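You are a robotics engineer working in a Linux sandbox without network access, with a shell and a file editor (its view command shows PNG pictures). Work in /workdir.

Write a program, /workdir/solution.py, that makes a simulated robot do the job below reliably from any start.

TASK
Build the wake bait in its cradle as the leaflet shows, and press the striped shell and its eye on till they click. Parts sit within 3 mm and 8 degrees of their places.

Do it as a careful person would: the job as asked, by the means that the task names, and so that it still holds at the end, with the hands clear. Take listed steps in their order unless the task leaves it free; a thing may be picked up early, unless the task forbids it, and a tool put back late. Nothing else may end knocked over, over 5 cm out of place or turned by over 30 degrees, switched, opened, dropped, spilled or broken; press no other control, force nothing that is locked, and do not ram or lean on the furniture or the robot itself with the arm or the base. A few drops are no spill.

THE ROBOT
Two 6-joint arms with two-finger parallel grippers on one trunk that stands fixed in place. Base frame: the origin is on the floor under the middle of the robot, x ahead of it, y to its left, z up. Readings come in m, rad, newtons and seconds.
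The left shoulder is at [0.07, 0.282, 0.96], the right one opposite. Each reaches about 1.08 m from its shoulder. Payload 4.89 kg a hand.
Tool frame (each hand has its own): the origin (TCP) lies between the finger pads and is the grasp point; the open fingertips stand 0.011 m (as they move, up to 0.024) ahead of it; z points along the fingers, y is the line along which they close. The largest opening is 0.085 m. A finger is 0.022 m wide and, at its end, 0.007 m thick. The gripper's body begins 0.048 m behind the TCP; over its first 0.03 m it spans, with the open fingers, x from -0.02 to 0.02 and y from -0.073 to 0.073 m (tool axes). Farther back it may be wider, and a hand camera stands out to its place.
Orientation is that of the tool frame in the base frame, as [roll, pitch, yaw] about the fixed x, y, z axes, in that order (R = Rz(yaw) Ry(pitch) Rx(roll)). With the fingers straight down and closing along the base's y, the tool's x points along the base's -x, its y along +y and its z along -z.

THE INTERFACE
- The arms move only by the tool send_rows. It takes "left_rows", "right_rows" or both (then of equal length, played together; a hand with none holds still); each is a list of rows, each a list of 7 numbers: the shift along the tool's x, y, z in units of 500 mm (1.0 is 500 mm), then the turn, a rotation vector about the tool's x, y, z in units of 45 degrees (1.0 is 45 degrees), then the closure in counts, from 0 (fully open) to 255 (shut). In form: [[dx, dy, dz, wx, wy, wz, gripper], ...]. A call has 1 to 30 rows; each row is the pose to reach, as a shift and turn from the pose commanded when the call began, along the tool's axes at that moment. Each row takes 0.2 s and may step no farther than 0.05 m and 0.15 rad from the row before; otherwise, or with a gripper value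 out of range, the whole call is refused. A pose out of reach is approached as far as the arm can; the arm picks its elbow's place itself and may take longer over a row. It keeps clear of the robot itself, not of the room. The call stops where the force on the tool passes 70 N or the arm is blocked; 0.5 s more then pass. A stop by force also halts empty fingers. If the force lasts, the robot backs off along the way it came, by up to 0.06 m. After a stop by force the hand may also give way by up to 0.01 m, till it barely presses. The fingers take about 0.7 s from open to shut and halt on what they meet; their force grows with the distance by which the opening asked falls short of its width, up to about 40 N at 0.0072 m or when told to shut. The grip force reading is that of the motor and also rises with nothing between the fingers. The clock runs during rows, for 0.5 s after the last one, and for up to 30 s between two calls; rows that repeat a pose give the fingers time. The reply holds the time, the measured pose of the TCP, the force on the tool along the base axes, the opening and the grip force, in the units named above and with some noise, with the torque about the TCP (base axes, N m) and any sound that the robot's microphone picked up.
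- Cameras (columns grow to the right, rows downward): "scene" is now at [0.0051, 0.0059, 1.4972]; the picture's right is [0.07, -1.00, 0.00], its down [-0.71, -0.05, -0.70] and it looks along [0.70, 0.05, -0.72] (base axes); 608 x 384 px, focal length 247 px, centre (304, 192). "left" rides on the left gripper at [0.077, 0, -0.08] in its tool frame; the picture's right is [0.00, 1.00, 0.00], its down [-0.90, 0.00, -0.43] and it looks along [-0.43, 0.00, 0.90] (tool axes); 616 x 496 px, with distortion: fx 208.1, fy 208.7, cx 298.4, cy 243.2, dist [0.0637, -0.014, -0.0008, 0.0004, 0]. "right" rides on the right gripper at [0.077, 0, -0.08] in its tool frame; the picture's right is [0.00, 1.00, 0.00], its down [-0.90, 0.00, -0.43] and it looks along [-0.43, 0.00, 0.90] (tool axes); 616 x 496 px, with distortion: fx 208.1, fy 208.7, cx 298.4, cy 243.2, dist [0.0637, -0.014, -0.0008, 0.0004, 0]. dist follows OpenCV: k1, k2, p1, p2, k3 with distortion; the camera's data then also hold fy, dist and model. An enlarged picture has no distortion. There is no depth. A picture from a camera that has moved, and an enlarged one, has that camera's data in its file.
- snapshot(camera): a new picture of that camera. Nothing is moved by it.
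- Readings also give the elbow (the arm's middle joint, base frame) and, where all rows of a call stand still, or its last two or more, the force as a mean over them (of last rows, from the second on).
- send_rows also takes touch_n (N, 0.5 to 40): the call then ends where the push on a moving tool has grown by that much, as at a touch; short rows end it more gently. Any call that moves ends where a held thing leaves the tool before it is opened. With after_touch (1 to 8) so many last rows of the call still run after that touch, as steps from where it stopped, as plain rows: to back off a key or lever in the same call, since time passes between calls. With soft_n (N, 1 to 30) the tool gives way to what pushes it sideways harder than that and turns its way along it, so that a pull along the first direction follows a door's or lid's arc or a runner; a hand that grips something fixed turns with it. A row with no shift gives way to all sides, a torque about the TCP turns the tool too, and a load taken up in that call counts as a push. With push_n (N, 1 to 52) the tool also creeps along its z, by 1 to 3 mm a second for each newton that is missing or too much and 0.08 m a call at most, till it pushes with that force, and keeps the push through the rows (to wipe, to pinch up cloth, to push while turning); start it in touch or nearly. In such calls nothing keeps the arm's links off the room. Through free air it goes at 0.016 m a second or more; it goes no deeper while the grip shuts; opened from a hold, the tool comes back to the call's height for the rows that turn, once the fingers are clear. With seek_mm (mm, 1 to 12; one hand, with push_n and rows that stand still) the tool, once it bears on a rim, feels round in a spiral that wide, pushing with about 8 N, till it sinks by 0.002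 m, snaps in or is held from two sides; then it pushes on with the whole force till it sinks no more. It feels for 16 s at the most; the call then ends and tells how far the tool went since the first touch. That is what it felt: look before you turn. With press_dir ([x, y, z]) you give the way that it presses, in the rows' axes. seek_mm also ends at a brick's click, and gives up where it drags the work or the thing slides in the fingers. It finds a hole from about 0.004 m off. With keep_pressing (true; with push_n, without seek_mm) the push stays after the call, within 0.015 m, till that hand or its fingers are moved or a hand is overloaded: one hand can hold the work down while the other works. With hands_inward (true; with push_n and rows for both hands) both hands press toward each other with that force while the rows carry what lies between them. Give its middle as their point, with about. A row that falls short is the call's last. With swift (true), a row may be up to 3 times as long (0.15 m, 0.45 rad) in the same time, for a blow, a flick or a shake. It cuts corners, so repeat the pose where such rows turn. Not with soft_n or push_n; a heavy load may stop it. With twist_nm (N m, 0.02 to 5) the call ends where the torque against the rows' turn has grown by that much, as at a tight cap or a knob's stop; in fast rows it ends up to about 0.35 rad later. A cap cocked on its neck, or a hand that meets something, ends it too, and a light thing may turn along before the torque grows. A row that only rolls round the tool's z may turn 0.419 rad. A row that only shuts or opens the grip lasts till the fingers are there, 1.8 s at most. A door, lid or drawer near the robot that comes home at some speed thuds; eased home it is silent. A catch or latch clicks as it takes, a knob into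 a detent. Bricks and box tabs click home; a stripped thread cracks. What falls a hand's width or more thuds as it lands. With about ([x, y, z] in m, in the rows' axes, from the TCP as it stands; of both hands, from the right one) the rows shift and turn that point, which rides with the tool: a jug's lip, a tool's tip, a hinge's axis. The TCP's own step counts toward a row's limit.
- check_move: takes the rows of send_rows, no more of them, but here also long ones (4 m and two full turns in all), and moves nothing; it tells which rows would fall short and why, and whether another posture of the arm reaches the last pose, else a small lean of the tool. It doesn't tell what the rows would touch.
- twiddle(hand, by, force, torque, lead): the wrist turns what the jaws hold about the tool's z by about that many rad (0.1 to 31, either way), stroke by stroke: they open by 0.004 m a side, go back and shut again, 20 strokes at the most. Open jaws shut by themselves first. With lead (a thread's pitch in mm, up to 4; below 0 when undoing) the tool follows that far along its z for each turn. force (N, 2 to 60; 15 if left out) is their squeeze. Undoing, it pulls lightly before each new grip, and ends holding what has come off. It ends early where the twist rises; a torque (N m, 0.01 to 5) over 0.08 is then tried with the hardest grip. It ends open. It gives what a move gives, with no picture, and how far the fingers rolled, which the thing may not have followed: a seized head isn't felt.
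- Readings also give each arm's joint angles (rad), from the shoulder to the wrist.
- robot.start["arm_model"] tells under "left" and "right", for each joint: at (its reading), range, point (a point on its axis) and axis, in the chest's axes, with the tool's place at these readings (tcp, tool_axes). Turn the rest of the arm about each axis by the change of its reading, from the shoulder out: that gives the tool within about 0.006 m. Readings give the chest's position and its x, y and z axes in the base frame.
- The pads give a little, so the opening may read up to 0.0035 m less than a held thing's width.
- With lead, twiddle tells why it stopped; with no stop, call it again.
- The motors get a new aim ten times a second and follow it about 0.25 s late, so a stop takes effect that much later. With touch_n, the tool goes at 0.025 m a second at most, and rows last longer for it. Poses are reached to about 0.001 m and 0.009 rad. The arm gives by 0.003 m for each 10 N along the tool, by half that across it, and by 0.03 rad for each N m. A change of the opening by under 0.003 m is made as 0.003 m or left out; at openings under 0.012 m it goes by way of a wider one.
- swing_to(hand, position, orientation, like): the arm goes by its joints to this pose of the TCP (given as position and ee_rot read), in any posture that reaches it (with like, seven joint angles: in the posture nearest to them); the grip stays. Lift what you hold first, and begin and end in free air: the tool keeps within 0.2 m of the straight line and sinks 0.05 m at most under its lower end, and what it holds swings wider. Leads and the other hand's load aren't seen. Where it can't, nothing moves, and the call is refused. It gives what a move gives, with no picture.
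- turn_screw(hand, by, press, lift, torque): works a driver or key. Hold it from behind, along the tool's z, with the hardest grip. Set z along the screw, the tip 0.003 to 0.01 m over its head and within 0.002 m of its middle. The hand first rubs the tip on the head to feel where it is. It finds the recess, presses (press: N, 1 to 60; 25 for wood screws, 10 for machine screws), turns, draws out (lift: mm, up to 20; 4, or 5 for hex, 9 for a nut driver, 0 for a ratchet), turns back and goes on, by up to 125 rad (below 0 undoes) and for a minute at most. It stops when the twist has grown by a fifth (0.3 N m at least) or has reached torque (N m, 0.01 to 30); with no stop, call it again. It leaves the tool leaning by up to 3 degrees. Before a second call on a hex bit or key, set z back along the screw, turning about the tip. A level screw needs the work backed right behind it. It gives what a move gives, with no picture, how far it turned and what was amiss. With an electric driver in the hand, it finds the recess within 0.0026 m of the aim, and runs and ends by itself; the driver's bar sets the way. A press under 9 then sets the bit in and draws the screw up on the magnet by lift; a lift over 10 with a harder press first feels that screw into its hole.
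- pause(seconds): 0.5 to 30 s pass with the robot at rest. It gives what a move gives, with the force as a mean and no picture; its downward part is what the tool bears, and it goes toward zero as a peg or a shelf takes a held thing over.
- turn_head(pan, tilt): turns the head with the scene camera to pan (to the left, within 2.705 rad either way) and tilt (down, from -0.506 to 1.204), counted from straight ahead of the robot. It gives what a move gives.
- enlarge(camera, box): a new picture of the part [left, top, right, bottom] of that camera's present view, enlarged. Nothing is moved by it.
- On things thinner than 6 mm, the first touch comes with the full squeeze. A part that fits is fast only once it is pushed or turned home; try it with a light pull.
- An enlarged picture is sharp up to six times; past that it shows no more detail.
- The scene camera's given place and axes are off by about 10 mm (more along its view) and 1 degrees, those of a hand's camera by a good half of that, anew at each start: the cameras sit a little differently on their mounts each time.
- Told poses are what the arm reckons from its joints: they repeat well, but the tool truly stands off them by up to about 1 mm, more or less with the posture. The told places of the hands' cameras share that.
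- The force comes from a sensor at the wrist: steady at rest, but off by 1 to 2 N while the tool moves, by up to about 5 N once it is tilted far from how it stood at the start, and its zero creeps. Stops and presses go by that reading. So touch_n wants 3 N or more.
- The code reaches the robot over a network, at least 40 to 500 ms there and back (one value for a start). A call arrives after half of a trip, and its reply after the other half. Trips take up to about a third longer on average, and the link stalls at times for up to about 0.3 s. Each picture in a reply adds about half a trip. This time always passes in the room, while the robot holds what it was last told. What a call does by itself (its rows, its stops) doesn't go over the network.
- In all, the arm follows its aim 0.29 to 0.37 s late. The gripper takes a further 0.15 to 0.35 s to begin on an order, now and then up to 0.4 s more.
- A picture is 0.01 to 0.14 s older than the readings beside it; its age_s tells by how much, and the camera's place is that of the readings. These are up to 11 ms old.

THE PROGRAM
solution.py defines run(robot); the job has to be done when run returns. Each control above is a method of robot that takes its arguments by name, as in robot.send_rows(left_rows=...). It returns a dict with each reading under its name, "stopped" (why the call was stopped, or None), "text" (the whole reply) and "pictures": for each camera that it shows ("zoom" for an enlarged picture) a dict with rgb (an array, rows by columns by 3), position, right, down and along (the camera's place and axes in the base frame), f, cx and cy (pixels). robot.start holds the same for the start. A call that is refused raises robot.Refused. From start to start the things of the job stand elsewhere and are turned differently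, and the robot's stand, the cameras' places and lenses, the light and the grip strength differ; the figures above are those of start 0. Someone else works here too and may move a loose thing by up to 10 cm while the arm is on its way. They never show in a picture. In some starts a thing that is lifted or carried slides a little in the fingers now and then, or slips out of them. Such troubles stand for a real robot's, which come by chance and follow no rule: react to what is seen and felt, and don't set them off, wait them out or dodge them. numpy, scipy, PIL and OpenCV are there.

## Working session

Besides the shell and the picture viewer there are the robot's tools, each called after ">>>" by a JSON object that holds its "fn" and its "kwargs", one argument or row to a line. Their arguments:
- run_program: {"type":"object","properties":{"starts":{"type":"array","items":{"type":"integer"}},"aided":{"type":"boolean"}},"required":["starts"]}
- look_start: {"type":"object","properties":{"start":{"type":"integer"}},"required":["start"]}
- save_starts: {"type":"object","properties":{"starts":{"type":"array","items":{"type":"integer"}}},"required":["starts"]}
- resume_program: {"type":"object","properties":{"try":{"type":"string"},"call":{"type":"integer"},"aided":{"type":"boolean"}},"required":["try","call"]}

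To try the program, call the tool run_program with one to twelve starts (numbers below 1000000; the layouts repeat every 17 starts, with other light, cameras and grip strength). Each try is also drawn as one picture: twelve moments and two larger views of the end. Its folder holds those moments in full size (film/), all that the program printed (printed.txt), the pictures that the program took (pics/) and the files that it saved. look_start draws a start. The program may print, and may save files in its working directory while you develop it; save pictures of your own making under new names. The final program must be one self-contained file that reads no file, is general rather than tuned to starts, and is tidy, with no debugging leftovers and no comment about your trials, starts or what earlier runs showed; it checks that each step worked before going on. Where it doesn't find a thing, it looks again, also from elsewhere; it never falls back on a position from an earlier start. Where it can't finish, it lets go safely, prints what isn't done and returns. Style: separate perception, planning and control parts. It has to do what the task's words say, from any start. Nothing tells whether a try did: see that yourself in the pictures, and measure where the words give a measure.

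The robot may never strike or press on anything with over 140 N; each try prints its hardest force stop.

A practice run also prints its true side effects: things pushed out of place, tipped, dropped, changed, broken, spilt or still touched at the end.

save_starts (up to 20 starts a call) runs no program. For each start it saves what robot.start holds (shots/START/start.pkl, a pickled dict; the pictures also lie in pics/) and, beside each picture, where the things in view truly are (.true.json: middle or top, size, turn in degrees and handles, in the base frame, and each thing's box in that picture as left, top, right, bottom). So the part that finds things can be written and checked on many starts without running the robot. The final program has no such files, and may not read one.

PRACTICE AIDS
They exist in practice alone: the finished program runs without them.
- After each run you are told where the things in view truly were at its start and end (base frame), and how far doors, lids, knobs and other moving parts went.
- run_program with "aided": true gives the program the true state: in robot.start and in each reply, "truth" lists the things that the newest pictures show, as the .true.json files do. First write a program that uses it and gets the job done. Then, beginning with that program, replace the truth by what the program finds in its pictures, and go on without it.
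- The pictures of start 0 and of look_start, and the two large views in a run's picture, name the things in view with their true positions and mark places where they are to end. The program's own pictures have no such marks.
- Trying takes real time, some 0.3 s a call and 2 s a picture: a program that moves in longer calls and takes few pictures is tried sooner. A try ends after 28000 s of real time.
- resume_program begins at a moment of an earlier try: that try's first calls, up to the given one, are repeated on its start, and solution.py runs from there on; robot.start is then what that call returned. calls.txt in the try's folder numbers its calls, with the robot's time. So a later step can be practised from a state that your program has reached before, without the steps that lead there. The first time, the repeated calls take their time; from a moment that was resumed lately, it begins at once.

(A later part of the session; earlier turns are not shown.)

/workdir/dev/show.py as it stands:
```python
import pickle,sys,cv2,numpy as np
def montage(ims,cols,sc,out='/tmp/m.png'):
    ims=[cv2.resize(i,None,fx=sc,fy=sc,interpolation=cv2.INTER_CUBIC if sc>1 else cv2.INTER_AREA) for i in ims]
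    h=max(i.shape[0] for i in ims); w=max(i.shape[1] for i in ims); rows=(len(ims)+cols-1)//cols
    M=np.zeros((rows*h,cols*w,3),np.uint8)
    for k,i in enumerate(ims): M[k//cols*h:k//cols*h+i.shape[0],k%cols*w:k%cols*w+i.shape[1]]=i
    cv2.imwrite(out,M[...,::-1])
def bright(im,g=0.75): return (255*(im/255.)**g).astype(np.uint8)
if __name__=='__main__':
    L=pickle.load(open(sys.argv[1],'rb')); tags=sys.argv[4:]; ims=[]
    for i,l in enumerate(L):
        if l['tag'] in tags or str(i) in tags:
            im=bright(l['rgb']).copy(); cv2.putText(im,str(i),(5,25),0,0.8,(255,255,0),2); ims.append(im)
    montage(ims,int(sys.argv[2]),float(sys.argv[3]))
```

View /workdir/runs/043_start322/film.png

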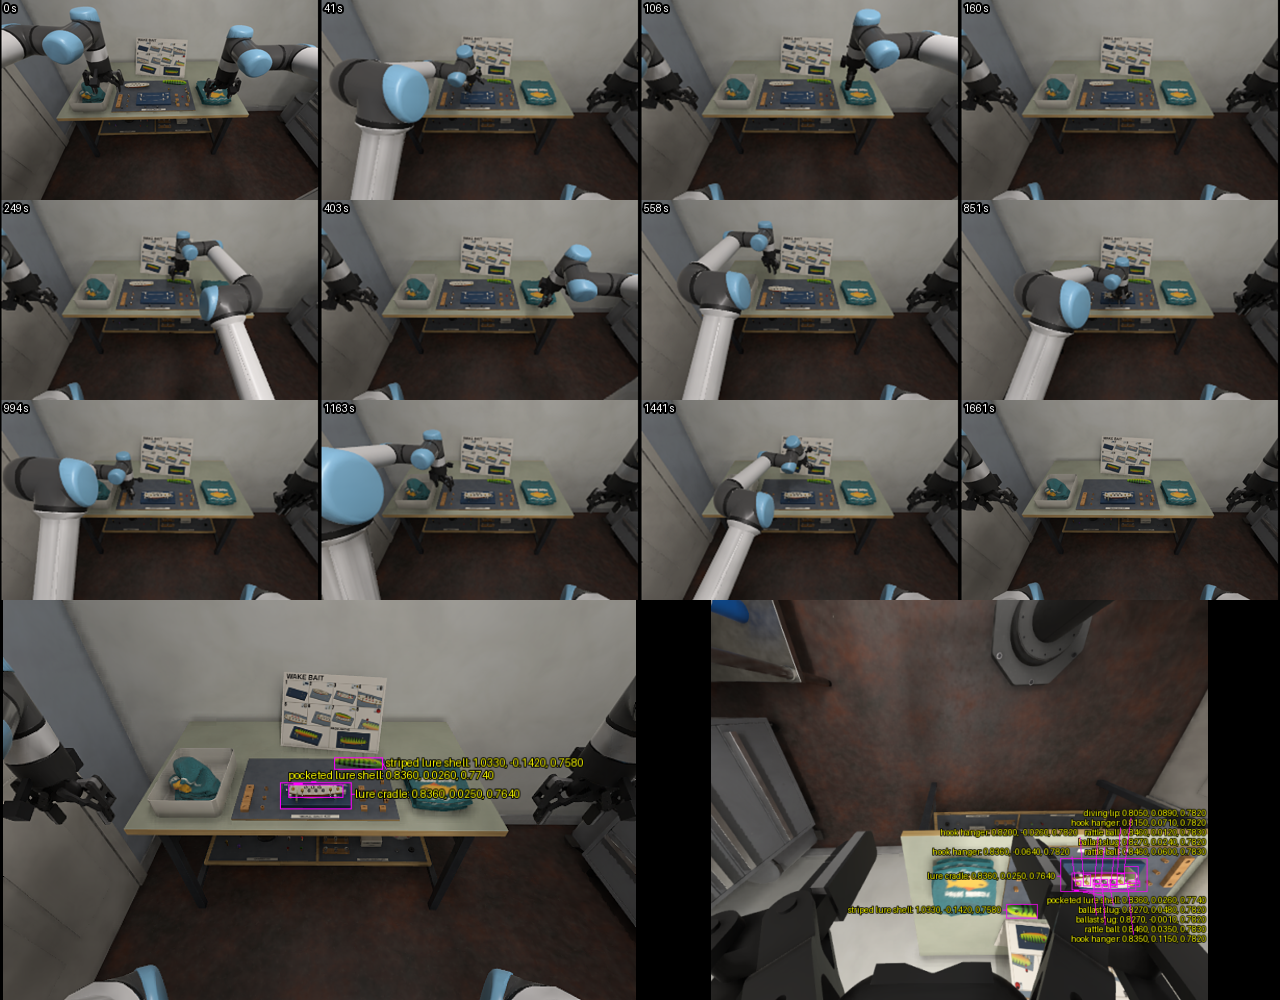

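```bash
cd /workdir && cat src/58_routes.py
```

```text
# ======================================================================================
# Planning: how a part gets to its seat
# ======================================================================================

TAKING_SPARES, LEAVING_SPARES = (11 * MM, 6 * MM), (4 * MM,)
HANDOVER_SPARE, BACK_OFF = 10 * MM, 60 * MM
HANDOVER_COST, DETOUR_COST, DARING_COST = 2.5, 1.5, 3.0


@dataclass
class Route:
    """Which hand takes a part and how; then how it puts it in or passes it on. With neither, it sets it aside."""
    hand: int
    pick: Stance = None
    put: Stance = None
    handover: tuple = None      # the stances of the giving and the taking hand in the part's frame


@dataclass
class Load:
    """A part in a hand: its pose in the tool's frame, its width between the pads, and the tries left with this grip."""
    shape: Shape
    held: np.ndarray
    width: float
    tries: int = 3


class InHand:
    """Stands in for the stances at the start of a route when the part is held already."""

    def __init__(self, load):
        self.grips = Grips(inv(load.held)[None], np.array([load.width]), np.array([load.width]), np.zeros(1))
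        self.bounds = np.zeros(1)

    def best(self, grip):
        return 0.0, None


def box_gap(first, second, relative):
    """A lower bound on the distance between two boxes, for poses of the second in the frame of the first."""
    def one_way(own, other, at):
        middle = at[..., :3, :3] @ other.mean(0) + place(at) - own.mean(0)
        return (abs(middle) - abs(at[..., :3, :3]) @ np.ptp(other, axis=0) / 2 - np.ptp(own, axis=0) / 2).max(-1)

    return np.maximum(one_way(first, second, relative), one_way(second, first, inv(relative)))


def plan_meeting(kins, homes, terrain, board, grips):
    """A pose for a part, over the board if it can be, at which both hands reach their grips (the left one first)."""
    turns = pairs(tilts([(angle, round(22 * np.sin(angle))) for angle in np.arange(1, 11) * np.pi / 11]), spins(24))
    for x in np.arange(board[0, 3] - 0.08, 0.5, -0.05):
        parts = pairs(pose(corners((x,), (0, -0.12, 0.12), board[2, 3] + np.array([0.12, 0.19, 0.26]))), turns)
        left, right = parts @ grips[0], parts @ grips[1]
        poses = [(kin, tools @ shift(z=-back)) for back in (BACK_OFF, 0) for kin, tools in zip(kins, (left, right))]
        costs = (tightness(np.min([kin.room(tools) for kin, tools in poses], 0), 9 * MM, 30 * MM) + 4 * parts[:, 2, 3]
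                 + np.maximum(left[:, 2, 2], right[:, 2, 2]) + 0.6 * (left[:, 1, 2] - right[:, 1, 2]) + abs(parts[:, 1, 3]))
        for batch in cheapest(costs):
            for i in batch[np.min([terrain.clearance(kin, tools[batch], FULL_OPENING) for kin, tools in poses], 0) > 15 * MM]:
                if all(kin.room(kin.between(home, tools[i], 0.02, 0.06)).min() > 5 * MM for home, (kin, tools) in zip(homes, poses)):
                    return parts[i]
    raise Trouble("the hands cannot meet")


class Planner:
    """Plans for the two arms on the bench as it is known."""

    def __init__(self, kins, homes, bench):
        self.kins, self.homes, self.bench = kins, homes, bench
        self.shunned, self.known = [], (None, None)
        self.given_up = []      # the widths of the grips that ended in setting a part aside, in the present step

    def terrain(self, floor=None, without=None, daring=0):
        heights = self.bench.heights(without, daring)
        if floor is not None:
            return Terrain(self.bench.grid, heights, floor)
        if not np.array_equal(heights, self.known[0]):
            self.known = heights, Terrain(self.bench.grid, heights, self.bench.table - 0.01)
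        return self.known[1]

    def grips(self, shape):
        """The grips of a shape; those of a kind that was given up more than once cost more."""
        grips = grips_of(shape)
        extra = (np.isclose(grips.widths[:, None], self.given_up).sum(1) - 1).clip(0)
        return replace(grips, costs=grips.costs + extra - extra.min()) if extra.any() else grips

    def picks(self, part, without, daring=0):
        terrain, grips = self.terrain(self.bench.floor_under(part), without, daring), self.grips(part.shape)
        return {hand: Stances(kin, terrain, part.shape, part.pose, grips, TAKING_SPARES, 0, self.shunned)
                for hand, kin in enumerate(self.kins)}

    def from_bench(self, part, step):
        """The cost and the best route for a loose part. Where it is hemmed in, the hand has to feel its way to it."""
        best = np.inf, None
        for daring in range(4 if self.bench.hemmed_in(part) else 1):
            if best[0] > DARING_COST * (daring + 2):
                cost, route = self.from_picks(self.picks(part, part, daring), part, step)
                best = cheaper(best, (cost + DARING_COST * daring, route))
        return best

    def from_picks(self, starts, part, step):
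        best = self.onward(starts, step, part)
        cost, pick, hand = cheaper(*((*start.handiest(), hand) for hand, start in starts.items()))
        if cost + DETOUR_COST + 0.5 < best[0]:
            load = Load(part.shape, inv(pick.tool) @ pick.part, pick.width)
            best = cheaper(best, (cost + self.detour(hand, pick.tool, load, step, part), Route(hand, pick)))
        return best

    def from_hand(self, hand, tool, load, step):
        """The best route for a part that is held."""
        best = self.onward({hand: InHand(load)}, step)
        if best[0] > DETOUR_COST + 0.5:
            best = cheaper((self.detour(hand, tool, load, step), Route(hand)), best)
        return best[1]

    def detour(self, hand, tool, load, step, part=None):
        """What it costs to set a part down in the open and to take it from there."""
        stance = self.aside(hand, tool, load, part)
        if stance is None:
            return np.inf
        return DETOUR_COST + min(self.onward(self.picks(Fit(load.shape, stance.part, 1), part), step, part)[0], 12)

    def onward(self, starts, step, part=None):
        terrain = self.terrain(self.bench.lure[2, 3] + step.floor, part)
        best = np.inf, None

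        @functools.lru_cache(maxsize=None)
        def puts(hand, grips):
            seat = self.bench.seat(step)
            return Stances(self.kins[hand], terrain, step.shape, seat, grips, LEAVING_SPARES, step.drop, self.shunned)

        for hand, start in starts.items():
            end, costs = puts(hand, start.grips), start.grips.costs
            direct = best_of(costs + start.bounds + end.bounds, lambda i: (
                costs[i] + start.best(i)[0] + end.best(i)[0], Route(hand, start.best(i)[1], end.best(i)[1])))
            best = cheaper(best, direct)
        for hand, start in starts.items():
            if best[0] > HANDOVER_COST + 1 + (start.bounds + start.grips.costs).min():
                best = cheaper(best, self.passed_on(hand, start, puts(1 - hand, grips_of(step.shape)), step.shape))
        return best

    def passed_on(self, hand, start, end, shape):
        """The best route in which one hand passes the part to the other."""
        grips = end.grips
        chosen = np.argsort(grips.costs + end.bounds)[:120]
        end_costs = np.array([grips.costs[i] + end.best(i)[0] for i in chosen])
        chosen, end_costs = chosen[np.isfinite(end_costs)], end_costs[np.isfinite(end_costs)]
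        if not len(chosen):
            return np.inf, None
        symmetries = SYMMETRIES[shape][np.arange(len(SYMMETRIES[shape])) % 6 < 2]
        takers, end_costs = pairs(symmetries, grips.tools[chosen]), np.tile(end_costs, len(symmetries))
        width = grips.widths[chosen[0]]
        taking = Stance(None, np.eye(4), width, grips.spans[chosen[0]] + HANDOVER_SPARE)
        taker_hulls = hand_hulls(width, taking.opening)

        def fitting(i, boxes):
            """For each taking grip, its cost beside giving grip i, judged by the first boxes of both hands."""
            relative = inv(start.grips.tools[i]) @ takers
            costs = np.where(relative[:, 2, 2] < 0.3, end_costs - 0.3 * (1 - relative[:, 2, 2]) + 0.6, np.inf)
            hulls = hand_hulls(start.grips.widths[i], start.grips.widths[i] + HANDOVER_SPARE)
            for a, b in itertools.product(range(boxes), repeat=2):
                open_ = np.isfinite(costs)
                gap = box_gap(hulls[a], taker_hulls[b], relative[open_])
                costs[open_] += 1.5 * tightness(gap, 0.7 * MM, 4 * MM) if a == b == 0 else tightness(gap, 4 * MM, 8 * MM)
            return costs

        def evaluate(i):
            costs = HANDOVER_COST + start.grips.costs[i] + start.best(i)[0] + fitting(i, 4)
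            giving = Stance(start.grips.tools[i], np.eye(4), start.grips.widths[i], start.grips.widths[i] + HANDOVER_SPARE)
            return costs.min(), Route(hand, start.best(i)[1], handover=(giving, replace(taking, tool=takers[costs.argmin()])))

        bounds = HANDOVER_COST + start.grips.costs + start.bounds
        bounds[np.argsort(bounds)[1200:]] = np.inf
        for i in np.flatnonzero(np.isfinite(bounds)):
            bounds[i] += fitting(i, 1).min()
        return best_of(bounds, evaluate)

    def meeting(self, route):
        """The stances of the giving and the taking hand in the air."""
        grips = [stance.tool for stance in route.handover][::1 - 2 * route.hand]
        part = plan_meeting(self.kins, self.homes, self.terrain(), self.bench.board, grips)
        return [replace(stance, tool=part @ stance.tool, part=part) for stance in route.handover]

    def headroom(self, hand, part, stance):
        """How far above a stance the hand is clear of the part and of all else."""
        tips = apply(stance.tool, fingertips(stance.width, stance.opening))[:, 2].min()
        lifts = apply(part.pose, part.shape.bulk)[:, 2].max() - tips + np.arange(5, 130, 5) * MM
        gaps = self.terrain().clearance(self.kins[hand], pose(np.outer(lifts, Z)) @ stance.tool, stance.opening)
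        return lifts[np.argmax(np.minimum(gaps, 0.4 * MM))]

    def lookout(self, hand, step, stance):
        """Where a hand waits over the lure so that its camera sees both the part and its seat."""
        hover = shift(z=step.entry + 15 * MM) @ stance.tool
        if step.shape not in SHELLS:
            return hover
        tools = pose(np.outer((0.06, -0.06, 0.04, -0.04), self.bench.lure[:3, 1]) + 0.015 * Z) @ hover
        kin = self.kins[hand]
        gaps = np.minimum(kin.room(tools), self.terrain().clearance(kin, tools, stance.opening))
        return tools[np.argmax(np.minimum(gaps, 12 * MM))]

    def openness(self, points, floor, without):
        """How far points lie from the nearest thing on a floor, or from its edge."""
        bare = abs(self.bench.heights(without) - floor) < MM
        return cv2.distanceTransform(bare.astype(np.uint8), cv2.DIST_L2, 5)[self.bench.grid.index(points)] * self.bench.grid.cell

    def farness(self, points):
        """From 0 where a hand can stand upright over the points to 1 where neither can."""
        return ramp(np.max([kin.room(pose(points + 0.06 * Z) @ DOWN) for kin in self.kins], 0), 0.025, -0.02)

    def aside(self, hand, tool, load, without=None):
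        """The stance in which a hand sets its load down on a clear spot of the board, or None."""
        kin, board, opening = self.kins[hand], self.bench.board, load.width + (14 if load.shape in SHELLS else 6) * MM
        if angle_between(tool[:3, 2], -Z) > Stances.STEEPEST + 0.05:
            tool = swing(tool[:3, 2], -Z) @ tool
        tool, bulk = pose(rot=tool[:3, :3]), apply(load.held, load.shape.bulk)
        depth = min(apply(tool, bulk)[:, 2].min(), apply(tool, fingertips(load.width, opening))[:, 2].min())
        spots = apply(board, corners(np.linspace(-0.15, 0.15, 21), np.linspace(-0.255, 0.255, 35), (-depth,)))
        tools = pairs(pose(spots), spins(16) @ tool)
        parts = tools @ load.held
        room = self.openness(apply(tools, bulk[::len(bulk) // 25]), board[2, 3], without).min(1)
        costs = (3 * tightness(room, 5 * MM, 40 * MM) + tightness(kin.room(shift(z=0.04) @ tools), 3 * MM, 20 * MM)
                 + 2 * self.farness(place(parts)) + distance(parts, board))
        for shunned in self.shunned:
            costs += 2 * ramp(distance(tools, shunned), 0.1, 0.02)
        terrain = self.terrain(board[2, 3], without)
        for batch in cheapest(costs):
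            for i in batch[terrain.clearance(kin, tools[batch], opening) > 4 * MM]:
                return Stance(tools[i], parts[i], load.width, opening)
        return None

    def pulls(self, part, floor):
        """Level moves that would draw a shell broadside into the open, and their costs."""
        moves = np.vstack([circle(length, n=24) for length in (0.02, 0.03, 0.04, 0.05)]) @ level(part.pose)[:3, :3].T
        ways = apply(part.pose, part.shape.bulk[::4]) + np.multiply.outer((0.3, 0.5, 0.75, 1), moves)[:, :, None]
        room = self.openness(ways, floor, part).min(2)
        costs = 2 * tightness(room[-1] * (room.min(0) > 0), 3 * MM, 25 * MM) + 30 * (0.05 - np.linalg.norm(moves, axis=1))
        lengthwise = abs(unit(moves) @ part.pose[:3, 0])
        return moves, np.where(lengthwise < 0.6, costs + 4 * lengthwise, np.inf)

    def rake(self, part):
        """The cost, and the hand, its stance behind a shell that lies too far off, and the move by which it draws it nearer."""
        floor, bulk, best = self.bench.floor_under(part), apply(part.pose, part.shape.bulk), (np.inf, None)
        width, height = 0.07, 3 * MM
        with_part, without_part = self.terrain(floor), self.terrain(floor, part)
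        leans = pairs(turn(Y, np.radians(np.arange(0, 56, 5))), spins(2) @ DOWN)
        for (hand, kin), (move, cost) in itertools.product(enumerate(self.kins), list(zip(*self.pulls(part, floor)))):
            ahead = unit(move)
            nearing = ahead @ unit((kin.base - place(part.pose)) * [1, 1, 0])
            if nearing < 0.6 or cost >= best[0]:
                continue
            tools = turn(Z, np.arctan2(move[1], move[0])) @ leans
            tips = apply(tools, fingertips(width, width))
            rear = place(part.pose) + ahead * ((bulk - place(part.pose)) @ ahead).min()
            spots = rear - np.outer((tips @ ahead).max(1), ahead)
            tools = pose(np.c_[spots[:, :2], floor + height - tips[..., 2].min(1)]) @ tools
            tools = pairs(pose(np.outer(np.arange(4, 30, 3) * -MM, ahead)), tools)
            costs = (cost + 1 - nearing + tightness(kin.room(shift(z=0.03) @ tools), 2 * MM, 15 * MM)
                     + angle_between(tools[:, :3, 2], -Z) + aversion(tools, self.shunned))
            for batch in cheapest(np.where(costs < best[0], costs, np.inf)):
                gaps = with_part.clearance(kin, tools[batch], width)
                for i, gap in zip(batch[gaps > 3 * MM], gaps[gaps > 3 * MM]):
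                    way = move + ahead * gap
                    stroke = pose(np.linspace(0, way, 6)) @ tools[i]
                    if costs[i] < best[0] and without_part.clearance(kin, stroke, width).min() > 2 * MM:
                        best = costs[i], (hand, Stance(tools[i], part.pose, width, width), way)
        return best

    def slides(self, part, terrain):
        """Level moves after which a part could be gripped, and their costs. A plug would roll away across its axis."""
        bench, bulk, grips = self.bench, apply(part.pose, part.shape.bulk[::3]), grips_of(part.shape)
        moves = np.vstack([circle(length * MM, n=24) for length in (14, 22, 34, 50, 70, 100, 135)]) @ bench.cradle[:3, :3].T
        ways = bulk + np.multiply.outer(np.linspace(0, 1, 12), moves)[:, :, None]
        snagged = (terrain.gap(ways) == 0).mean(2)
        overhang = (bench.flat[bench.grid.index(ways[-1])] < terrain.floor - MM).mean(1)
        brink = min(part.pose[0, 3] - 2 * MM, apply(bench.board, BOARD_EDGE)[:, 0].min() - 5 * MM)
        costs = 4 * overhang + 12 * np.linalg.norm(moves, axis=1) + 30 * (snagged.max(0) - snagged[0])
        costs += 3 * (part.shape in (SLUG, HANGER)) * abs(unit(moves) @ np.cross(part.pose[:3, 2], Z))
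        costs[(snagged.max(0) > snagged[0] + 0.04) | (part.pose[0, 3] + moves[:, 0] < brink)] = np.inf
        few = grips.some(np.flatnonzero(grips.costs < 3), 6000 // len(SYMMETRIES[part.shape]))
        rest = part.pose if part.shape in SHELLS else laid_flat(part.shape, part.pose, bench.floor_under(part))
        for i in np.flatnonzero(np.isfinite(costs)):
            costs[i] += min(Stances(kin, terrain, part.shape, pose(moves[i]) @ rest, few, (18 * MM,)).handiest(40)[0]
                            for kin in self.kins)
        return moves, costs

    def drag(self, part):
        """The cost, and the hand, its stance on top of a part that cannot be gripped, and the move by which it slides the part."""
        terrain, best = self.terrain(min(self.bench.floor_under(part), self.bench.board[2, 3]), part), (np.inf, None)
        width, count = (35 * MM, 2) if part.shape in SHELLS else (0.0, 12)
        body = apply(part.pose, part.shape.solids[0].points)
        top = np.r_[(place(part.pose) if part.shape in SHELLS else body.mean(0))[:2], body[:, 2].max()]
        tools = pose(rot=level(part.pose)[:3, :3]) @ pairs(spins(count), turn(Y, np.radians(np.arange(-20, 41, 10)))) @ DOWN
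        tips = apply(tools, fingertips(width, width))
        tools = pose(top - np.average(tips, 1, np.exp(-tips[..., 2:] / MM) + 0 * tips)) @ tools
        moves, move_costs = self.slides(part, terrain)
        for move, cost in sorted(zip(moves, move_costs), key=lambda each: each[1]):
            ways = pose(np.linspace(0, move, 5) - 2 * MM * Z)[:, None] @ tools
            for hand, kin in enumerate(self.kins) if cost < best[0] else ():
                gaps = terrain.clearance(kin, ways.reshape(-1, 4, 4), width).reshape(5, -1).min(0)
                costs = (cost + tightness(kin.room(shift(z=0.03) @ ways).min(0), 2 * MM, 15 * MM) + tightness(gaps, 0.4 * MM, 5 * MM)
                         + 2 * angle_between(tools[:, :3, 2], -Z) + aversion(tools, self.shunned))
                best = cheaper(best, (costs.min(), (hand, Stance(tools[costs.argmin()], part.pose, width, max(width, 0.04)), move)))
        return best

    def pressing(self, point):
        """The hand, and the pose in which its shut fingertips stand on a point."""
        tools = pose(point) @ pairs(tilts(((0.1, 8), (0.2, 8), (0.3, 8))), spins(12) @ DOWN @ shift(z=-tip_reach(0)))
        costs = np.array([tightness(kin.room(shift(z=0.03) @ tools), 2 * MM, 15 * MM) + 6 * angle_between(tools[:, :3, 2], -Z)
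                          - 0.1 * kin.room(tools) + 0.3 * abs(tools[:, :3, 1] @ self.bench.lure[:3, 0]) for kin in self.kins])
        hand, i = np.unravel_index(costs.argmin(), costs.shape)
        if not np.isfinite(costs.min()):
            raise Trouble("the lure is out of reach")
        return hand, tools[i]
```

```bash
cd /workdir && cat src/55_grips.py src/50_kin.py
```

```text
# ======================================================================================
# Planning: grips
# ======================================================================================

@dataclass
class Pinch:
    """Two facing patches of a part that the pads can bear on. Measures are in millimetres and degrees."""
    frames: np.ndarray      # poses in the part's frame: the origin between the patches, y from one to the other
    width: float
    patch: tuple            # its bounds along the frame's x and z
    enough: float           # the share of the patch that makes a sure grip
    leans: range            # of the fingers about y; at 0 they point along -z
    cost: float = 0.0
    span: float = 0.0       # what the open pads have to pass, where that is more than the width
    blind: float = 0.6      # the cost if a finger hides from the camera what juts out sideways
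    least: float = 0.55     # the fraction of that share which still makes a grip at all


def shell_pinches(patch, enough):
    return [Pinch(shift(x * MM) @ turn(X, roll) @ spins(2), 2 * np.interp(x * MM, *STATIONS.T[:2]) / MM, ((-6, 6), patch), enough,
                  range(-30, 31, 6), 0.025 * abs(x + 8) + 6 * abs(roll))
            for x in (-22, -8, 6, 20) for roll in (0, -0.06, 0.06)]


def skew_pinches(shape):
    """Across a shell that is rolled against the hand, or that lies the wrong way up."""
    pinches = []
    for x, roll in itertools.product((-46, -27, -8, 11, 30), (-0.5, -0.25, 0.25, 0.5, np.pi)):
        frame = shift(x * MM) @ turn(X, roll)
        bulk = apply(inv(frame), shape.solids[0].points)
        ends = bulk[[bulk[:, 1].argmin(), bulk[:, 1].argmax()]]
        taper = np.interp(x * MM, *STATIONS.T[:2]) / STATIONS[:, 1].max()
        deepest = ends[:, 2].min() / MM
        patch = (deepest - 2, deepest + 4) if roll != np.pi else (-8, 0) if shape is STRIPED else (1.5, 7)
        pinches.append(Pinch(frame @ shift(y=taper * ends[:, 1].mean()) @ spins(2), taper * np.ptp(ends[:, 1]) / MM,
                             ((-6, 6), patch), 0.8, range(-30, 31, 15), 0.025 * abs(x + 8) + 8 * abs(np.sin(roll)), 53 * taper))
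    return pinches


def edge_pinch(middle, width, length):
    """Across the lip's edges, with the very ends of the pads."""
    return Pinch(shift(y=middle * MM) @ ENDWISE @ turn(Y, np.pi / 2) @ shift(z=0.5 * MM), width,
                 ((-length / 2, length / 2), (-0.2, 1)), 0.6, HALF, 1)


HALF, ROUND = range(-90, 91, 10), range(-180, 180, 10)
ENDWISE = turn(X, [np.pi / 2, -np.pi / 2])
PINCHES = {
    POCKETED: shell_pinches((-8, 0), 0.9) + skew_pinches(POCKETED),
    STRIPED: shell_pinches((1.5, 7), 0.7) + skew_pinches(STRIPED),
    SLUG: [Pinch(spins(1), 11, ((-1.5, 1.5), (-8, 8)), 0.33, HALF),
           Pinch(ENDWISE[:1], 18, ((-3, 3), (-3, 3)), 0.8, range(1), 0.5)],
    HANGER: [Pinch(spins(24), 10, ((-1.5, 1.5), (-8, 8)), 0.33, HALF),
             Pinch(ENDWISE[:1], 18, ((-3, 3), (-3, 3)), 0.8, ROUND, 0.5),
             Pinch(shift(24 * MM) @ ENDWISE[:1], 1.6, ((-4, 4), (-4, 4)), 0.75, ROUND, 0.5, blind=8),
             Pinch(shift(12 * MM) @ spins(4)[1::2], 34, ((-2, 2), (-3, 3)), 0.9, ROUND, 1, least=0.9)],
    BALL: [Pinch(spins(1), 14, ((-1.5, 1.5), (-1.5, 1.5)), 1, range(1))],
    EYE: [Pinch(spins(1), 14, ((-1.5, 1.5), (-2.1, 3)), 0.65, ROUND),
          Pinch(shift(z=-4.4 * MM)[None], 4.8, ((-1, 1), (-2.1, 1.9)), 0.5, ROUND, 0.3, span=14),
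          Pinch(ENDWISE, 13, ((-2, 2), (-2, 2)), 1, range(1), 1)],
    LIP: [Pinch(shift(y=-11 * MM) @ spins(4)[1::2], 3, ((-9, 9), (-15, 15)), 0.36, HALF),
          edge_pinch(-14, 35, 8), edge_pinch(15, 15, 14)],
}


@dataclass(eq=False)
class Grips:
    """Tool poses in a part's frame, each with the width held, the width to be passed, and a cost."""
    tools: np.ndarray
    widths: np.ndarray
    spans: np.ndarray
    costs: np.ndarray

    def some(self, indices, count):
        """An even sample of the grips with these indices."""
        return Grips(*(column[indices[::len(indices) // count + 1]] for column in vars(self).values()))


@functools.lru_cache(maxsize=None)
def grips_of(shape):
    """All the ways to lay the pads on a shape so that they bear on a patch and snag nothing else of it."""
    sideways = (0, -3, 3, -6, 6, *range(-20, -7, 2), *range(8, 21, 2))
    pads = corners(sideways, (0,), range(-14, 13)) * MM

    def covered(points, margin):
        return (abs(points[:, 0] - pads[:, :1]) < 11 * MM + margin) & (points[:, 2] < pads[:, 2:] + margin)

    rows = []
    for pinch in PINCHES[shape]:
        patch = corners(np.linspace(*pinch.patch[0], 9), (0,), np.linspace(*pinch.patch[1], 21)) * MM
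        for lean in np.radians(pinch.leans):
            upright = turn(Y, lean) @ DOWN
            seen = apply(inv(upright), patch)
            share = covered(seen, -MM).mean(1) / pinch.enough
            beside = abs(pads[:, 0] - seen[:, 0].mean())
            costs = pinch.cost + 3 * ramp(share, 1, 0.5) ** 1.5 + 0.1 * share + 35 * beside
            for frame in pinch.frames @ upright:
                bulk = apply(inv(frame), shape.bulk)
                jutting = bulk[abs(bulk[:, 1]) > (pinch.width / 2 + 1.2) * MM]
                good = (share > pinch.least) & (pads[:, 2] < seen[:, 2].max() + 3.5 * MM) & ~covered(jutting, 0.6 * MM).any(1)
                hidden = behind_finger(jutting[:, 0] - pads[good, :1], jutting[:, 2] - pads[good, 2:])
                hidden = (hidden & (abs(jutting[:, 1]) < (pinch.width / 2 + 13) * MM)).sum(1) / max(len(jutting), 1)
                tools = frame @ pose(pads[good] - tip_reach(pinch.width * MM) * Z)
                rows.append((tools, *(np.full(good.sum(), size * MM) for size in (pinch.width, max(pinch.width, pinch.span))),
                             costs[good] + 0.4 * covered(jutting, 1.8 * MM).any(1)[good] + pinch.blind * ramp(hidden, 0.3, 0.8)))
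    return Grips(*map(np.concatenate, zip(*rows)))


@dataclass
class Stance:
    """A hand at a part: the poses of both, and how far the pads are apart when shut and when opened."""
    tool: np.ndarray
    part: np.ndarray
    width: float
    opening: float


def best_of(bounds, evaluate, limit=500):
    """The cheapest (cost, result) of an evaluation whose costs never lie under the bounds."""
    best = np.inf, None
    for i in np.argsort(bounds)[:limit]:
        if bounds[i] + 0.03 >= best[0]:
            break
        best = cheaper(best, evaluate(i))
    return best


def tightness(gap, least, ample):
    """A cost that grows from 0 at an ample gap to 1 at the least one, and is infinite beyond."""
    return np.where(gap < least, np.inf, ramp(gap, ample, least) ** 2)


def aversion(tools, shunned):
    """A cost for tool poses that are like those in which something went wrong."""
    return sum(1.5 * (distance(tools, tool) < 0.03) * ramp(np.linalg.norm(tools - tool, axis=(1, 2)), 0.9, 0.2) for tool in shunned)


class Stances:
    """What it costs one hand to hold a part at a given place, for each of some grips.

    Spares are the amounts by which the pads may open. The part may be held higher by up to the drop.
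    """

    STEEPEST = 0.76

    def __init__(self, kin, terrain, shape, at, grips, spares, drop=0.0, shunned=()):
        self.kin, self.terrain, self.grips, self.spares = kin, terrain, grips, spares
        parts = at @ SYMMETRIES[shape]
        self.rows, columns = np.nonzero(-grips.tools[:, :3, 2] @ parts[:, 2, :3].T > np.cos(self.STEEPEST))
        tools = parts[columns] @ grips.tools[self.rows]
        tips = apply(tools, fingertips(grips.widths[self.rows], grips.spans[self.rows] + min(spares)))
        height = tips[..., 2].min(1) - terrain.floor
        lift = np.clip(1.8 * MM - height, 0, drop)
        raised = pose(lift[:, None] * Z)
        self.tools, self.parts = raised @ tools, raised @ parts[columns]
        room = np.minimum(kin.room(self.tools), kin.room(shift(z=0.035) @ self.tools))
        lean, camera_low = angle_between(tools[:, :3, 2], -Z), (-tools[:, 2, 0]).clip(0)
        self.costs = (1.5 * lean ** 2 + 0.3 * lean + 2 * camera_low ** 2 + 3 * abs(tools[:, 2, 1]) * (shape is not BALL) + 150 * lift
                      + 0.6 * tightness(room, 2 * MM, 20 * MM) + 0.6 * tightness(height + lift, 0.6 * MM, 2.2 * MM))
        self.costs += aversion(tools, shunned)
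        possible = np.isfinite(self.costs)
        self.costs[possible] += 4 * (terrain.gap(apply(self.tools[possible], SIGHT_LINE)).min(1) == 0)
        crowding = 2 * tightness(terrain.gap(tips[possible] + lift[possible, None, None] * Z).min(1), 0.4 * MM, 5 * MM)
        self.bounds = np.full(len(grips.costs), np.inf)
        np.minimum.at(self.bounds, self.rows[possible], self.costs[possible] + crowding)
        self.assessed = {}

    def best(self, grip):
        if grip not in self.assessed:
            self.assessed[grip] = self.assess(grip)
        return self.assessed[grip]

    def assess(self, grip):
        """The cost of a grip with the whole hand taken into account, and its best stance."""
        options, best = np.flatnonzero((self.rows == grip) & np.isfinite(self.costs)), (np.inf, None)
        for spare in self.spares if len(options) else ():
            width, opening = self.grips.widths[grip], self.grips.spans[grip] + spare
            gaps = self.terrain.clearance(self.kin, self.tools[options], opening, opening - width)
            costs = self.costs[options] + 2 * tightness(gaps, 0.4 * MM, 5 * MM) + 100 * (max(self.spares) - spare)
            if costs.min() < best[0]:
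                i = options[costs.argmin()]
                best = costs.min(), Stance(self.tools[i], self.parts[i], width, opening)
        return best

    def handiest(self, limit=500):
        """The cost and the stance of the best of all grips."""
        return best_of(self.bounds + self.grips.costs, lambda i: (self.best(i)[0] + self.grips.costs[i], self.best(i)[1]), limit)


# ======================================================================================
# Planning: reach, clearance and paths
# ======================================================================================

class Kinematics:
    """Closed-form joint angles of one arm in its elbow-up posture."""

    def __init__(self, model, chest):
        moving = [0, 1, 3, 4, 5, 6]
        points, axes = np.array(model["point"])[moving] + chest, unit(np.array(model["axis"])[moving])
        tcp, ahead = np.array(model["tcp"]) + chest, np.array(model["tool_axes"][2])
        self.limits = np.array(model["range"])[moving]
        self.base = points[0]
        self.upper, self.fore = (np.linalg.norm(np.cross(points[i + 1] - points[i], axes[1])) for i in (1, 2))
        self.link = abs((points[5] - points[4]) @ axes[4])
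        self.hand = (tcp - points[4]) @ ahead
        self.offset = (tcp - self.hand * ahead - self.base) @ axes[1]

    def solve(self, tool):
        """For tool poses: the room left to the limits (m), the shoulder's pan, the hand's roll, and the wrist's joints."""
        ahead = tool[..., :3, 2]
        wrist = place(tool) - self.hand * ahead
        v = wrist - self.base
        pan = np.arctan2(v[..., 1], v[..., 0]) - np.arcsin(np.clip(self.offset / np.hypot(v[..., 0], v[..., 1]), -1, 1))
        forward = np.stack([np.cos(pan), np.sin(pan), 0 * pan], -1)
        side = np.cross(Z, forward)
        link = unit(np.cross(ahead, side))
        inner = wrist - self.link * link
        out, up = ((inner - self.base) * forward).sum(-1), (inner - self.base)[..., 2]
        span = np.hypot(out, up)
        roll = np.arctan2(-(tool[..., :3, 0] * np.cross(link, ahead)).sum(-1), -(tool[..., :3, 0] * link).sum(-1))
        room = np.minimum.reduce([self.upper + self.fore - span, span - 0.25,
                                  0.1 * (self.limits[5, 1] - abs(roll)),
                                  0.1 * (0.93 - abs((ahead * side).sum(-1)))])
        outer = inner - self.offset * side
        joints = np.stack([wrist, inner, outer, outer + 0.2 * (self.base + 0.1 * Z - outer)], -2)
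        return room, pan, roll, joints

    def room(self, tool):
        return self.solve(tool)[0]

    def raised(self, tool, height, retreat=0.0):
        """A tool pose lifted to a height and drawn toward the shoulder: by the retreat, or more if only so it stays in reach."""
        back = np.outer(retreat + np.arange(0, 0.1, 4 * MM), unit((self.base - place(tool)) * [1, 1, 0]))
        tools = pose(back + max(height - tool[2, 3], 0) * Z) @ tool
        return tools[np.argmax(self.room(tools) > min(2 * MM, self.room(tool) - 0.1 * MM))]

    def split(self, tool):
        """A tool pose as its lean (a rotation vector) and its yaw, unwound the way the wrist has to turn."""
        lean = swing(-Z, tool[..., :3, 2])
        _, pan, roll, _ = self.solve(tool)
        near = pan + roll
        return rotvec(lean), near + wrap(heading(inv(lean) @ tool @ DOWN) - near)

    def between(self, start, goal, step, turn_step):
        """Poses on the way from start to goal, the goal included."""
        (lean0, yaw0), (lean1, yaw1) = self.split(start), self.split(goal)
        travel = place(goal) - place(start)
        angle = np.linalg.norm(lean1 - lean0) + abs(yaw1 - yaw0)
        count = max(1, int(np.ceil(max(np.linalg.norm(travel) / step, angle / turn_step))))
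        s = np.arange(1, count + 1) / count
        rot = turn(lean0 + s[:, None] * (lean1 - lean0)) @ tool_turn(yaw0 + s * (yaw1 - yaw0))
        return pose(place(start) + s[:, None] * travel, rot[:, :3, :3])


class Terrain:
    """Heights of what stands on the bench, for asking how near a point comes to anything above a floor level."""

    RADII = np.array([0, 1, 2, 3, 4, 6, 8, 11, 15, 20, 26]) * MM

    def __init__(self, grid, heights, floor):
        self.grid, self.floor = grid, floor
        self.levels = np.empty((*heights.shape, len(self.RADII)), np.float32)
        base = grown = np.where(heights > floor + 1.5 * MM, heights, 0).astype(np.float32)
        for i, (radius, growth) in enumerate(zip(self.RADII, np.diff(self.RADII, prepend=0))):
            grown = cv2.dilate(base, grid.disc(radius)) if radius < 5 * MM else cv2.dilate(grown, grid.disc(growth))
            self.levels[..., i] = grown
        self.sideways = np.r_[0, self.RADII[:-1] + grid.cell / 2]

    def gap(self, points):
        if points.size > 100_000 and len(points) > 1:
            return np.concatenate([self.gap(half) for half in np.array_split(points, 2)])
        rows, columns = self.grid.index(points)
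        gaps = np.full(rows.shape, self.RADII[-1])
        near = points[..., 2] < self.levels[rows, columns, -1] + self.RADII[-1]
        above = points[near][:, 2:] - self.levels[rows[near], columns[near]]
        gaps[near] = np.hypot(self.sideways, above.clip(0)).min(1)
        return gaps

    def clearance(self, kin, tools, opening, sweep=0.0):
        """How near the hand and wrist come to anything, for each tool pose."""
        points, berths = hand_points(round(opening / MM), round(sweep / MM))
        wrist = (kin.solve(tools)[3][:, :, None] + WRIST_BULGE).reshape(len(tools), -1, 3)
        return np.minimum((self.gap(apply(tools, points)) - berths).min(1), self.gap(wrist).min(1) - 10 * MM)


def cheapest(costs, size=60):
    """The indices of the finite costs from the least upward, in batches."""
    order = np.argsort(costs)[:np.isfinite(costs).sum()]
    return [order[i:i + size] for i in range(0, len(order), size)]


def arm_cloud(kin, tool, opening):
    """A search tree of points over a hand and its wrist."""
    wrist = (kin.solve(tool)[3][:, None] + np.vstack([WRIST_BULGE, -WRIST_BULGE])).reshape(-1, 3)
    return cKDTree(np.vstack([apply(tool, hand_points(round(opening / MM))[0]), wrist]))


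def plan_path(kin, start, goal, opening, terrain, other, load=np.zeros((1, 3))):
    """Tool poses that lead from start to goal clear of the terrain and of the other arm's points, or None.

    The load is given as points in the tool's frame.
    """
    def gaps(tools):
        near = np.vstack([hand_points(round(opening / MM))[0][::7], load])
        apart = other.query(apply(tools, near), distance_upper_bound=0.03)[0].min(1)
        return np.minimum.reduce([terrain.clearance(kin, tools, opening), terrain.gap(apply(tools, load)).min(1), apart])

    def sideways(tools, tool):
        return np.linalg.norm((place(tools) - place(tool))[:, :2], axis=1) + 0.1 * np.linalg.norm(rotvec(tools @ inv(tool)), axis=1)

    start_gap, goal_gap = gaps(np.array([start, goal]))
    low, high = sorted((start[2, 3], goal[2, 3]))
    heights = [0, *(low + np.array([0.02, 0.045, 0.08, 0.12, 0.17])), high, high + 0.05]
    for retreat, height in itertools.product((0, 0.06, 0.15, 0.25), sorted(heights)):
        stops = [start, kin.raised(start, height), kin.raised(start, height, retreat),
                 kin.raised(goal, height, retreat), kin.raised(goal, height), goal]
        if retreat > 0.1:
            stops[1], stops[4] = kin.raised(start, start[2, 3] + 0.02), kin.raised(goal, goal[2, 3] + 0.02)
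        legs = [(a, b) for a, b in zip(stops, stops[1:]) if not np.allclose(a, b)] or [(start, goal)]
        fine = np.vstack([kin.between(a, b, 0.008, 0.06) for a, b in legs])
        if kin.room(fine).min() < min(1 * MM, kin.room(start) - MM):
            continue
        needed = np.minimum(start_gap + 0.2 * sideways(fine, start), goal_gap + 0.2 * sideways(fine, goal)) - MM
        if (gaps(fine) >= np.minimum(needed, 12 * MM)).all():
            return np.vstack([[*kin.between(a, b, 0.035, 0.12), b] for a, b in legs])
    return None


def plan_view(kin, mount, yaw, target, direction, reach, terrain, bearing=0.12):
    """A tool pose of about this yaw whose camera sees a target from about the given direction and distance.

    Bearing is the angle from the tool's z toward the fingers at which the target should appear.
    Returns the pose and its cost, which is infinite if there is none.
    """
    rays = tilts(((0.15, 6), (0.3, 8), (0.5, 10), (0.75, 12)))[:, :3, :3] @ unit(direction)
    open_to_sight = terrain.gap(target + rays[:, None] * np.linspace(0.05, reach, 30)[:, None]).min(1) > 0
    rays = rays[(rays[:, 2] > 0.45) & (open_to_sight | ~open_to_sight.any())]
    turns = pairs(tilts(((0.2, 6), (0.4, 10), (0.6, 12))), spins(24) @ DOWN)[:, :3, :3]
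    rays, turns = np.repeat(rays, len(turns), 0), np.tile(turns, (len(rays), 1, 1))
    tools = pose(target + reach * rays - turns @ place(mount), turns)
    local = -np.einsum("nji,nj->ni", turns, rays)
    off = np.hypot(1.5 * (np.arctan2(-local[:, 0], local[:, 2]) - bearing), np.arctan2(local[:, 1], local[:, 2]))
    room, pan, roll, _ = kin.solve(tools)
    cost = (4 * angle_between(rays, direction) + 3 * off ** 2 + 0.5 * angle_between(turns[:, :, 2], -Z)
            + 0.15 * abs(pan + roll - yaw) + 0.3 * ramp(room, 0.03, 0.005))
    for batch in cheapest(np.where((room > 5 * MM) & (off < 0.45), cost, np.inf)):
        free = batch[terrain.clearance(kin, tools[batch], FULL_OPENING) > 14 * MM]
        if len(free):
            return tools[free[0]], cost[free[0]]
    return None, np.inf
```

View /workdir/dev/end.png

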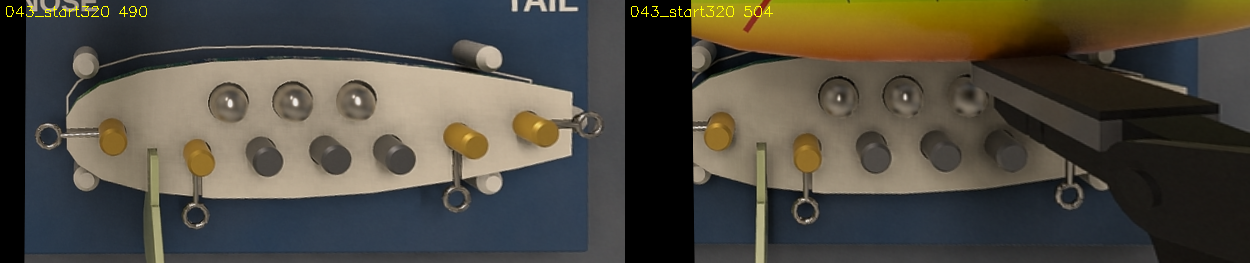

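```bash
cd /workdir && ls dev && cat dev/plain.py dev/picload.py dev/plib.py dev/lib.py | head -220
```

```text
base0.py
base1.py
bench0.pkl
bench10.pkl
bench11.pkl
bench13.pkl
bench16.pkl
bench2.pkl
bench3.pkl
bench5.pkl
bench6.pkl
bench7.pkl
bench8.pkl
benches.py
boards.pkl
build.py
c1.py
c111.pkl
c2.py
c3.py
c307.pkl
c4.py
c5.py
caldata.pkl
casts.pkl
casts.py
close0.pkl
close10.pkl
close11.pkl
close13.pkl
close16.pkl
close2.pkl
close3.pkl
close5.pkl
close6.pkl
close7.pkl
close8.pkl
data.py
e1.py
e2.py
e3.py
ed.py
end.png
endview.py
fits.py
fl.py
harvest.py
lib.py
lip127.pkl
m.png
mc.py
meas.py
mem.py
mkbench.py
mont.py
off.py
old_src
picload.py
plain.py
plib.py
recal.pkl
recal.py
record.py
replay.py
show.py
solution_041.py
solution_042.py
src_ctx10
src_ctx11
src_ctx12
src_ctx13
src_ctx14
src_ctx15
src_ctx4
src_ctx5
src_ctx7
src_ctx8
src_ctx9
state1.pkl
stress.py
t1.py
t2.py
t3.py
trace.py
truths.py
v.py
wires.pkl
wrap.py
x0.py
x1.py
x10.py
x11.py
x12.py
x2.py
x3.py
x4.py
x5.py
x6.py
x7.py
x8.py
x9.py
y1.py
"""views of a plain (untraced) run, calibrated offline"""
exec(open('/workdir/dev/plib.py').read())
from picload import *
class L2:
    def __init__(s): s.correction=np.eye(4); s.board_colour=np.zeros(3,np.float32)
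def plain(run,first,cr):
    fs=pics(run); Ls=[L2(),L2()]; seen=[]
    for k,L in enumerate(Ls):
        for f in fs[first+1+7*k:first+7+7*k]:
            v=View(load_pic(f),L); L.board_colour=median_colour([v],apply(cr,trace(corners((-0.15, 0.15), (-0.09, 0.09), (-PLATE_HEIGHT,))[[0, 2, 3, 1]],5*MM)[0]))
            fd=find_large(CRADLE,[v],Grid(place(cr),.3,2*MM),cr[2,3],20)
            if fd.support>.55: seen.append(sighting(v,fd.pose))
    cradle,sc=calibrate(seen,cr)
    Surveyor.match_colours([s[0] for s in seen],apply(cradle,trace(corners((-0.14, 0.14), (-0.08, 0.08), (-PLATE_HEIGHT,))[[0, 2, 3, 1]],5*MM)[0]))
    return Ls,cradle
def pview(run,n,L): return View(load_pic(f'/workdir/runs/{run}/pics/{n:03d}_zoom.png'),L)
import json,glob,numpy as np
from PIL import Image
def load_pic(f):
    c=json.load(open(f[:-4]+'.json')); c['rgb']=np.array(Image.open(f).convert('RGB')); return c
def pics(run): return sorted(glob.glob(f'/workdir/runs/{run}/pics/*_zoom.png'),key=lambda f:int(f.split('/')[-1].split('_')[0]))
"""planner helpers on top of lib.py"""
exec(open('/workdir/dev/lib.py').read())
HOMES=[pose([0.42,s*0.45,1.08])@DOWN for s in(1,-1)]
def kins(s):
    d=pickle.load(open(f'/workdir/shots/{s%17}/start.pkl','rb')); return [Kinematics(d['arm_model'][h],np.array(d['chest position'])) for h in('left','right')]
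def rkins(run):
    d=next(stream(f'/workdir/runs/{run}/tape.pkl')); return [Kinematics(d['arm_model'][h],np.array(d['chest position'])) for h in('left','right')]
def bench_at(run,n):
    """the bench as recorded at the last record up to call n"""
    fixed=last=None
    for r in stream(f'/workdir/runs/{run}/log.pkl'):
        if r['n']>n: break
        if r['what']=='sweep': fixed=r['after']['fixed']
        else: last=r['bench']
    b=mkbench(dict(last,fixed=fixed))
    for p in b.loose:
        if p.shape is BALL: b.loose.remove(p); b.add(p)
    return b
def say(r):
    if r is None or r.pick is None: return 'NONE'
    L=lambda st:'lean %d/%d yaw %d o%d'%(np.degrees(np.arcsin(st.tool[2,0])),np.degrees(np.arcsin(st.tool[2,1])),np.degrees(heading(st.tool@DOWN)),st.opening*1e3)
    h=place(inv(r.pick.tool)@r.pick.part)*1e3
    t='LR'[r.hand]+' w%.0f '%(r.pick.width*1e3)+L(r.pick)+' u%.0f v%.0f'%(h[0],tip_reach(r.pick.width)*1e3-h[2])
    if r.put: t+=' put '+L(r.put)
    elif r.handover: t+=' HANDOVER %d'%(np.degrees(angle_between(r.handover[0].tool[:3,2],r.handover[1].tool[:3,2])))
    else: t+=' LIFT'
    return t
def near(b,xy): return min(b.loose,key=lambda p:np.linalg.norm(place(p.pose)[:2]*1e3-xy))
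def hmap(b,c=None,half=0.08,sc=4):
    h=b.heights()-b.table; im=cv2.applyColorMap((np.sqrt(h.clip(0,.12)/.12)*255).astype(np.uint8),cv2.COLORMAP_TURBO)[...,::-1]
    if c is not None: r,k=b.grid.index(c); n=int(half*1e3); im=cv2.resize(im[max(r-n,0):r+n,max(k-n,0):k+n],None,fx=sc,fy=sc,interpolation=0)
    return np.ascontiguousarray(im.transpose(1,0,2)[::-1,::-1])
"""offline library: current src + loaders of run logs"""
import sys,os,glob,pickle,time
exec(''.join(open(f).read() for f in sorted(glob.glob('/workdir/src/*.py'))))
sys.path.insert(0,'/workdir/dev')
from show import montage,bright
np.set_printoptions(precision=2,suppress=True,linewidth=190)
def desc(T): return f"{(place(T)*1e3).round(1)} rpy {Rotation.from_matrix(T[:3,:3]).as_euler('xyz',degrees=True).round(1)}"
def stream(path):
    with open(path,'rb') as f:
        while True:
            try: yield pickle.load(f)
            except (EOFError,pickle.UnpicklingError): return
@functools.lru_cache(maxsize=2)
def tape(run): return list(stream(f'/workdir/runs/{run}/tape.pkl'))
class Lens: correction=np.eye(4)
def mkview(run,l):
    r=tape(run)[l['n']][2]; p=r['pictures']['zoom']; c=l['camera']; L=Lens(); L.board_colour=l['colour']
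    v=View(dict(p,rgb=cv2.imdecode(p['rgb'],cv2.IMREAD_COLOR),position=c[:3,3],right=c[:3,0],down=c[:3,1],along=c[:3,2]),L,hand_solids(l['tool'],l['opening']))
    v.tool=l['tool']; v.truth=r.get('truth',[]); v.n=l['n']; return v
BYNAME={s.name:s for s in PINCHES}; STEP={s.name:s for s in STEPS}
def mkbench(d):
    b=Bench(d['cradle']); b.lay_out(d['board']); b.lure=d['lure']; b.fixed=b.flat.copy() if d['fixed'] is None else d['fixed']
    b.built=[STEP[n] for n in d['built']]; b.clicked=[STEP[n] for n in d['clicked']]; b.loose=[Fit(BYNAME[n],P,s) for n,P,s in d['loose']]; return b
def records(run,what=None,ns=None):
    for r in stream(f'/workdir/runs/{run}/log.pkl'):
        if (what is None or r['what'] in what) and (ns is None or r['n'] in ns):
            r['views']=[mkview(run,l) for l in r['views']]; r['run']=run; r['truth']=T=[]
            for v in r['views']:
                for t in v.truth:
                    if all(t['name']!=o['name'] or np.linalg.norm(np.subtract(t['centre'],o['centre']))>0.004 for o in T): T.append(t)
            for k in('shape','kind'):
                if k in r: r[k]=globals()[r[k]]
            yield r
def centre(shape,at): return apply(at,[0.012,0,0]) if shape is HANGER else place(at)
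def terr(shape,at,truth):
    T=[(np.linalg.norm(centre(shape,at)-t['centre']),i) for i,t in enumerate(truth) if shape.name.split()[0] in t['name']]
    return (min(T)[0]*1e3,truth[min(T)[1]]) if T else (999,None)
def overlay(view,items,sc=1,step=1e-3,blockers=()):
    im=cv2.resize(bright(view.rgb),None,fx=sc,fy=sc,interpolation=cv2.INTER_CUBIC)
    for shape,at in items:
        m=marks(shape,at,view,step,blockers)
        for u,k in zip(view.project(apply(at,m.points)),m.kind): cv2.circle(im,tuple(((u+.5)*sc*16-8).astype(int)),12,[(0,255,255),(255,0,255),(0,255,0)][k],-1,cv2.LINE_AA,4)
    return im
def logged(): return sorted(os.path.basename(os.path.dirname(p)) for p in glob.glob('/workdir/runs/*/log.pkl') if p>'/workdir/runs/027')
OLD=[0,2,3,5,6,7,8,10,11,13,16]
def old(s):
    import json
    d=pickle.load(open(f'/workdir/runs/{"024" if s!=8 else "023"}_start{s}/out.pkl','rb')); R=pickle.load(open('/workdir/dev/recal.pkl','rb'))[s]; L=[]
    for (c,b),c2 in zip(d['lens'],R[1]): l=Lens(); l.correction=c2; l.board_colour=b; L.append(l)
    def mk(l):
        c=l['told']; v=View(dict(l,position=c[:3,3],right=c[:3,0],down=c[:3,1],along=c[:3,2]),L[l['lens']],hand_solids(l['tool'],FULL_OPENING)); v.tool=l['tool']; return v
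    V=[mk(l) for l in d['survey']]
    c,bo,fx,LL=pickle.load(open(f'/workdir/dev/bench{s}.pkl','rb'))
    pts=apply(bo,corners(np.linspace(-.16,.16,17),np.linspace(-.27,.27,28),(0,)))
    for l in L: l.board_colour=median_colour([v for v in V if v.lens is l],pts)
    th={}
    for cam in ('scene','right','left'):
        for t in json.load(open(f'/workdir/shots/{s}/pics/000_{cam}.true.json'))['things']: th[(t['name'],tuple(t['centre']))]=t
    T=list(th.values()); bench=dict(cradle=c,board=bo,lure=c@shift(z=SHELL_DEPTH),fixed=fx,built=[],clicked=[],loose=[(n,P,1) for n,P in LL if 'shell' in n])
    out=[dict(what='sweep',run=f'old{s}',n=0,views=V,truth=T,bench=dict(bench,loose=[]),after=bench)]
    for i,(t,ls) in enumerate(d['close']):
        sh=[x for x in PINCHES if x.name in t['name']][0]; spot=np.array(t['centre'])
        if sh is HANGER:
            P=[P for n,P in LL if n=='hanger' and np.linalg.norm(centre(HANGER,P)-spot)<0.008]
            spot=place(P[0]) if P else spot
        out.append(dict(what='close',run=f'old{s}',n=i,views=[mk(l) for l in ls],truth=T,bench=bench,kind=sh,spot=spot))
    return out
def everything(what):
    for s in OLD: yield from (r for r in old(s) if r['what'] in what)
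    for run in logged(): yield from records(run,what)
```

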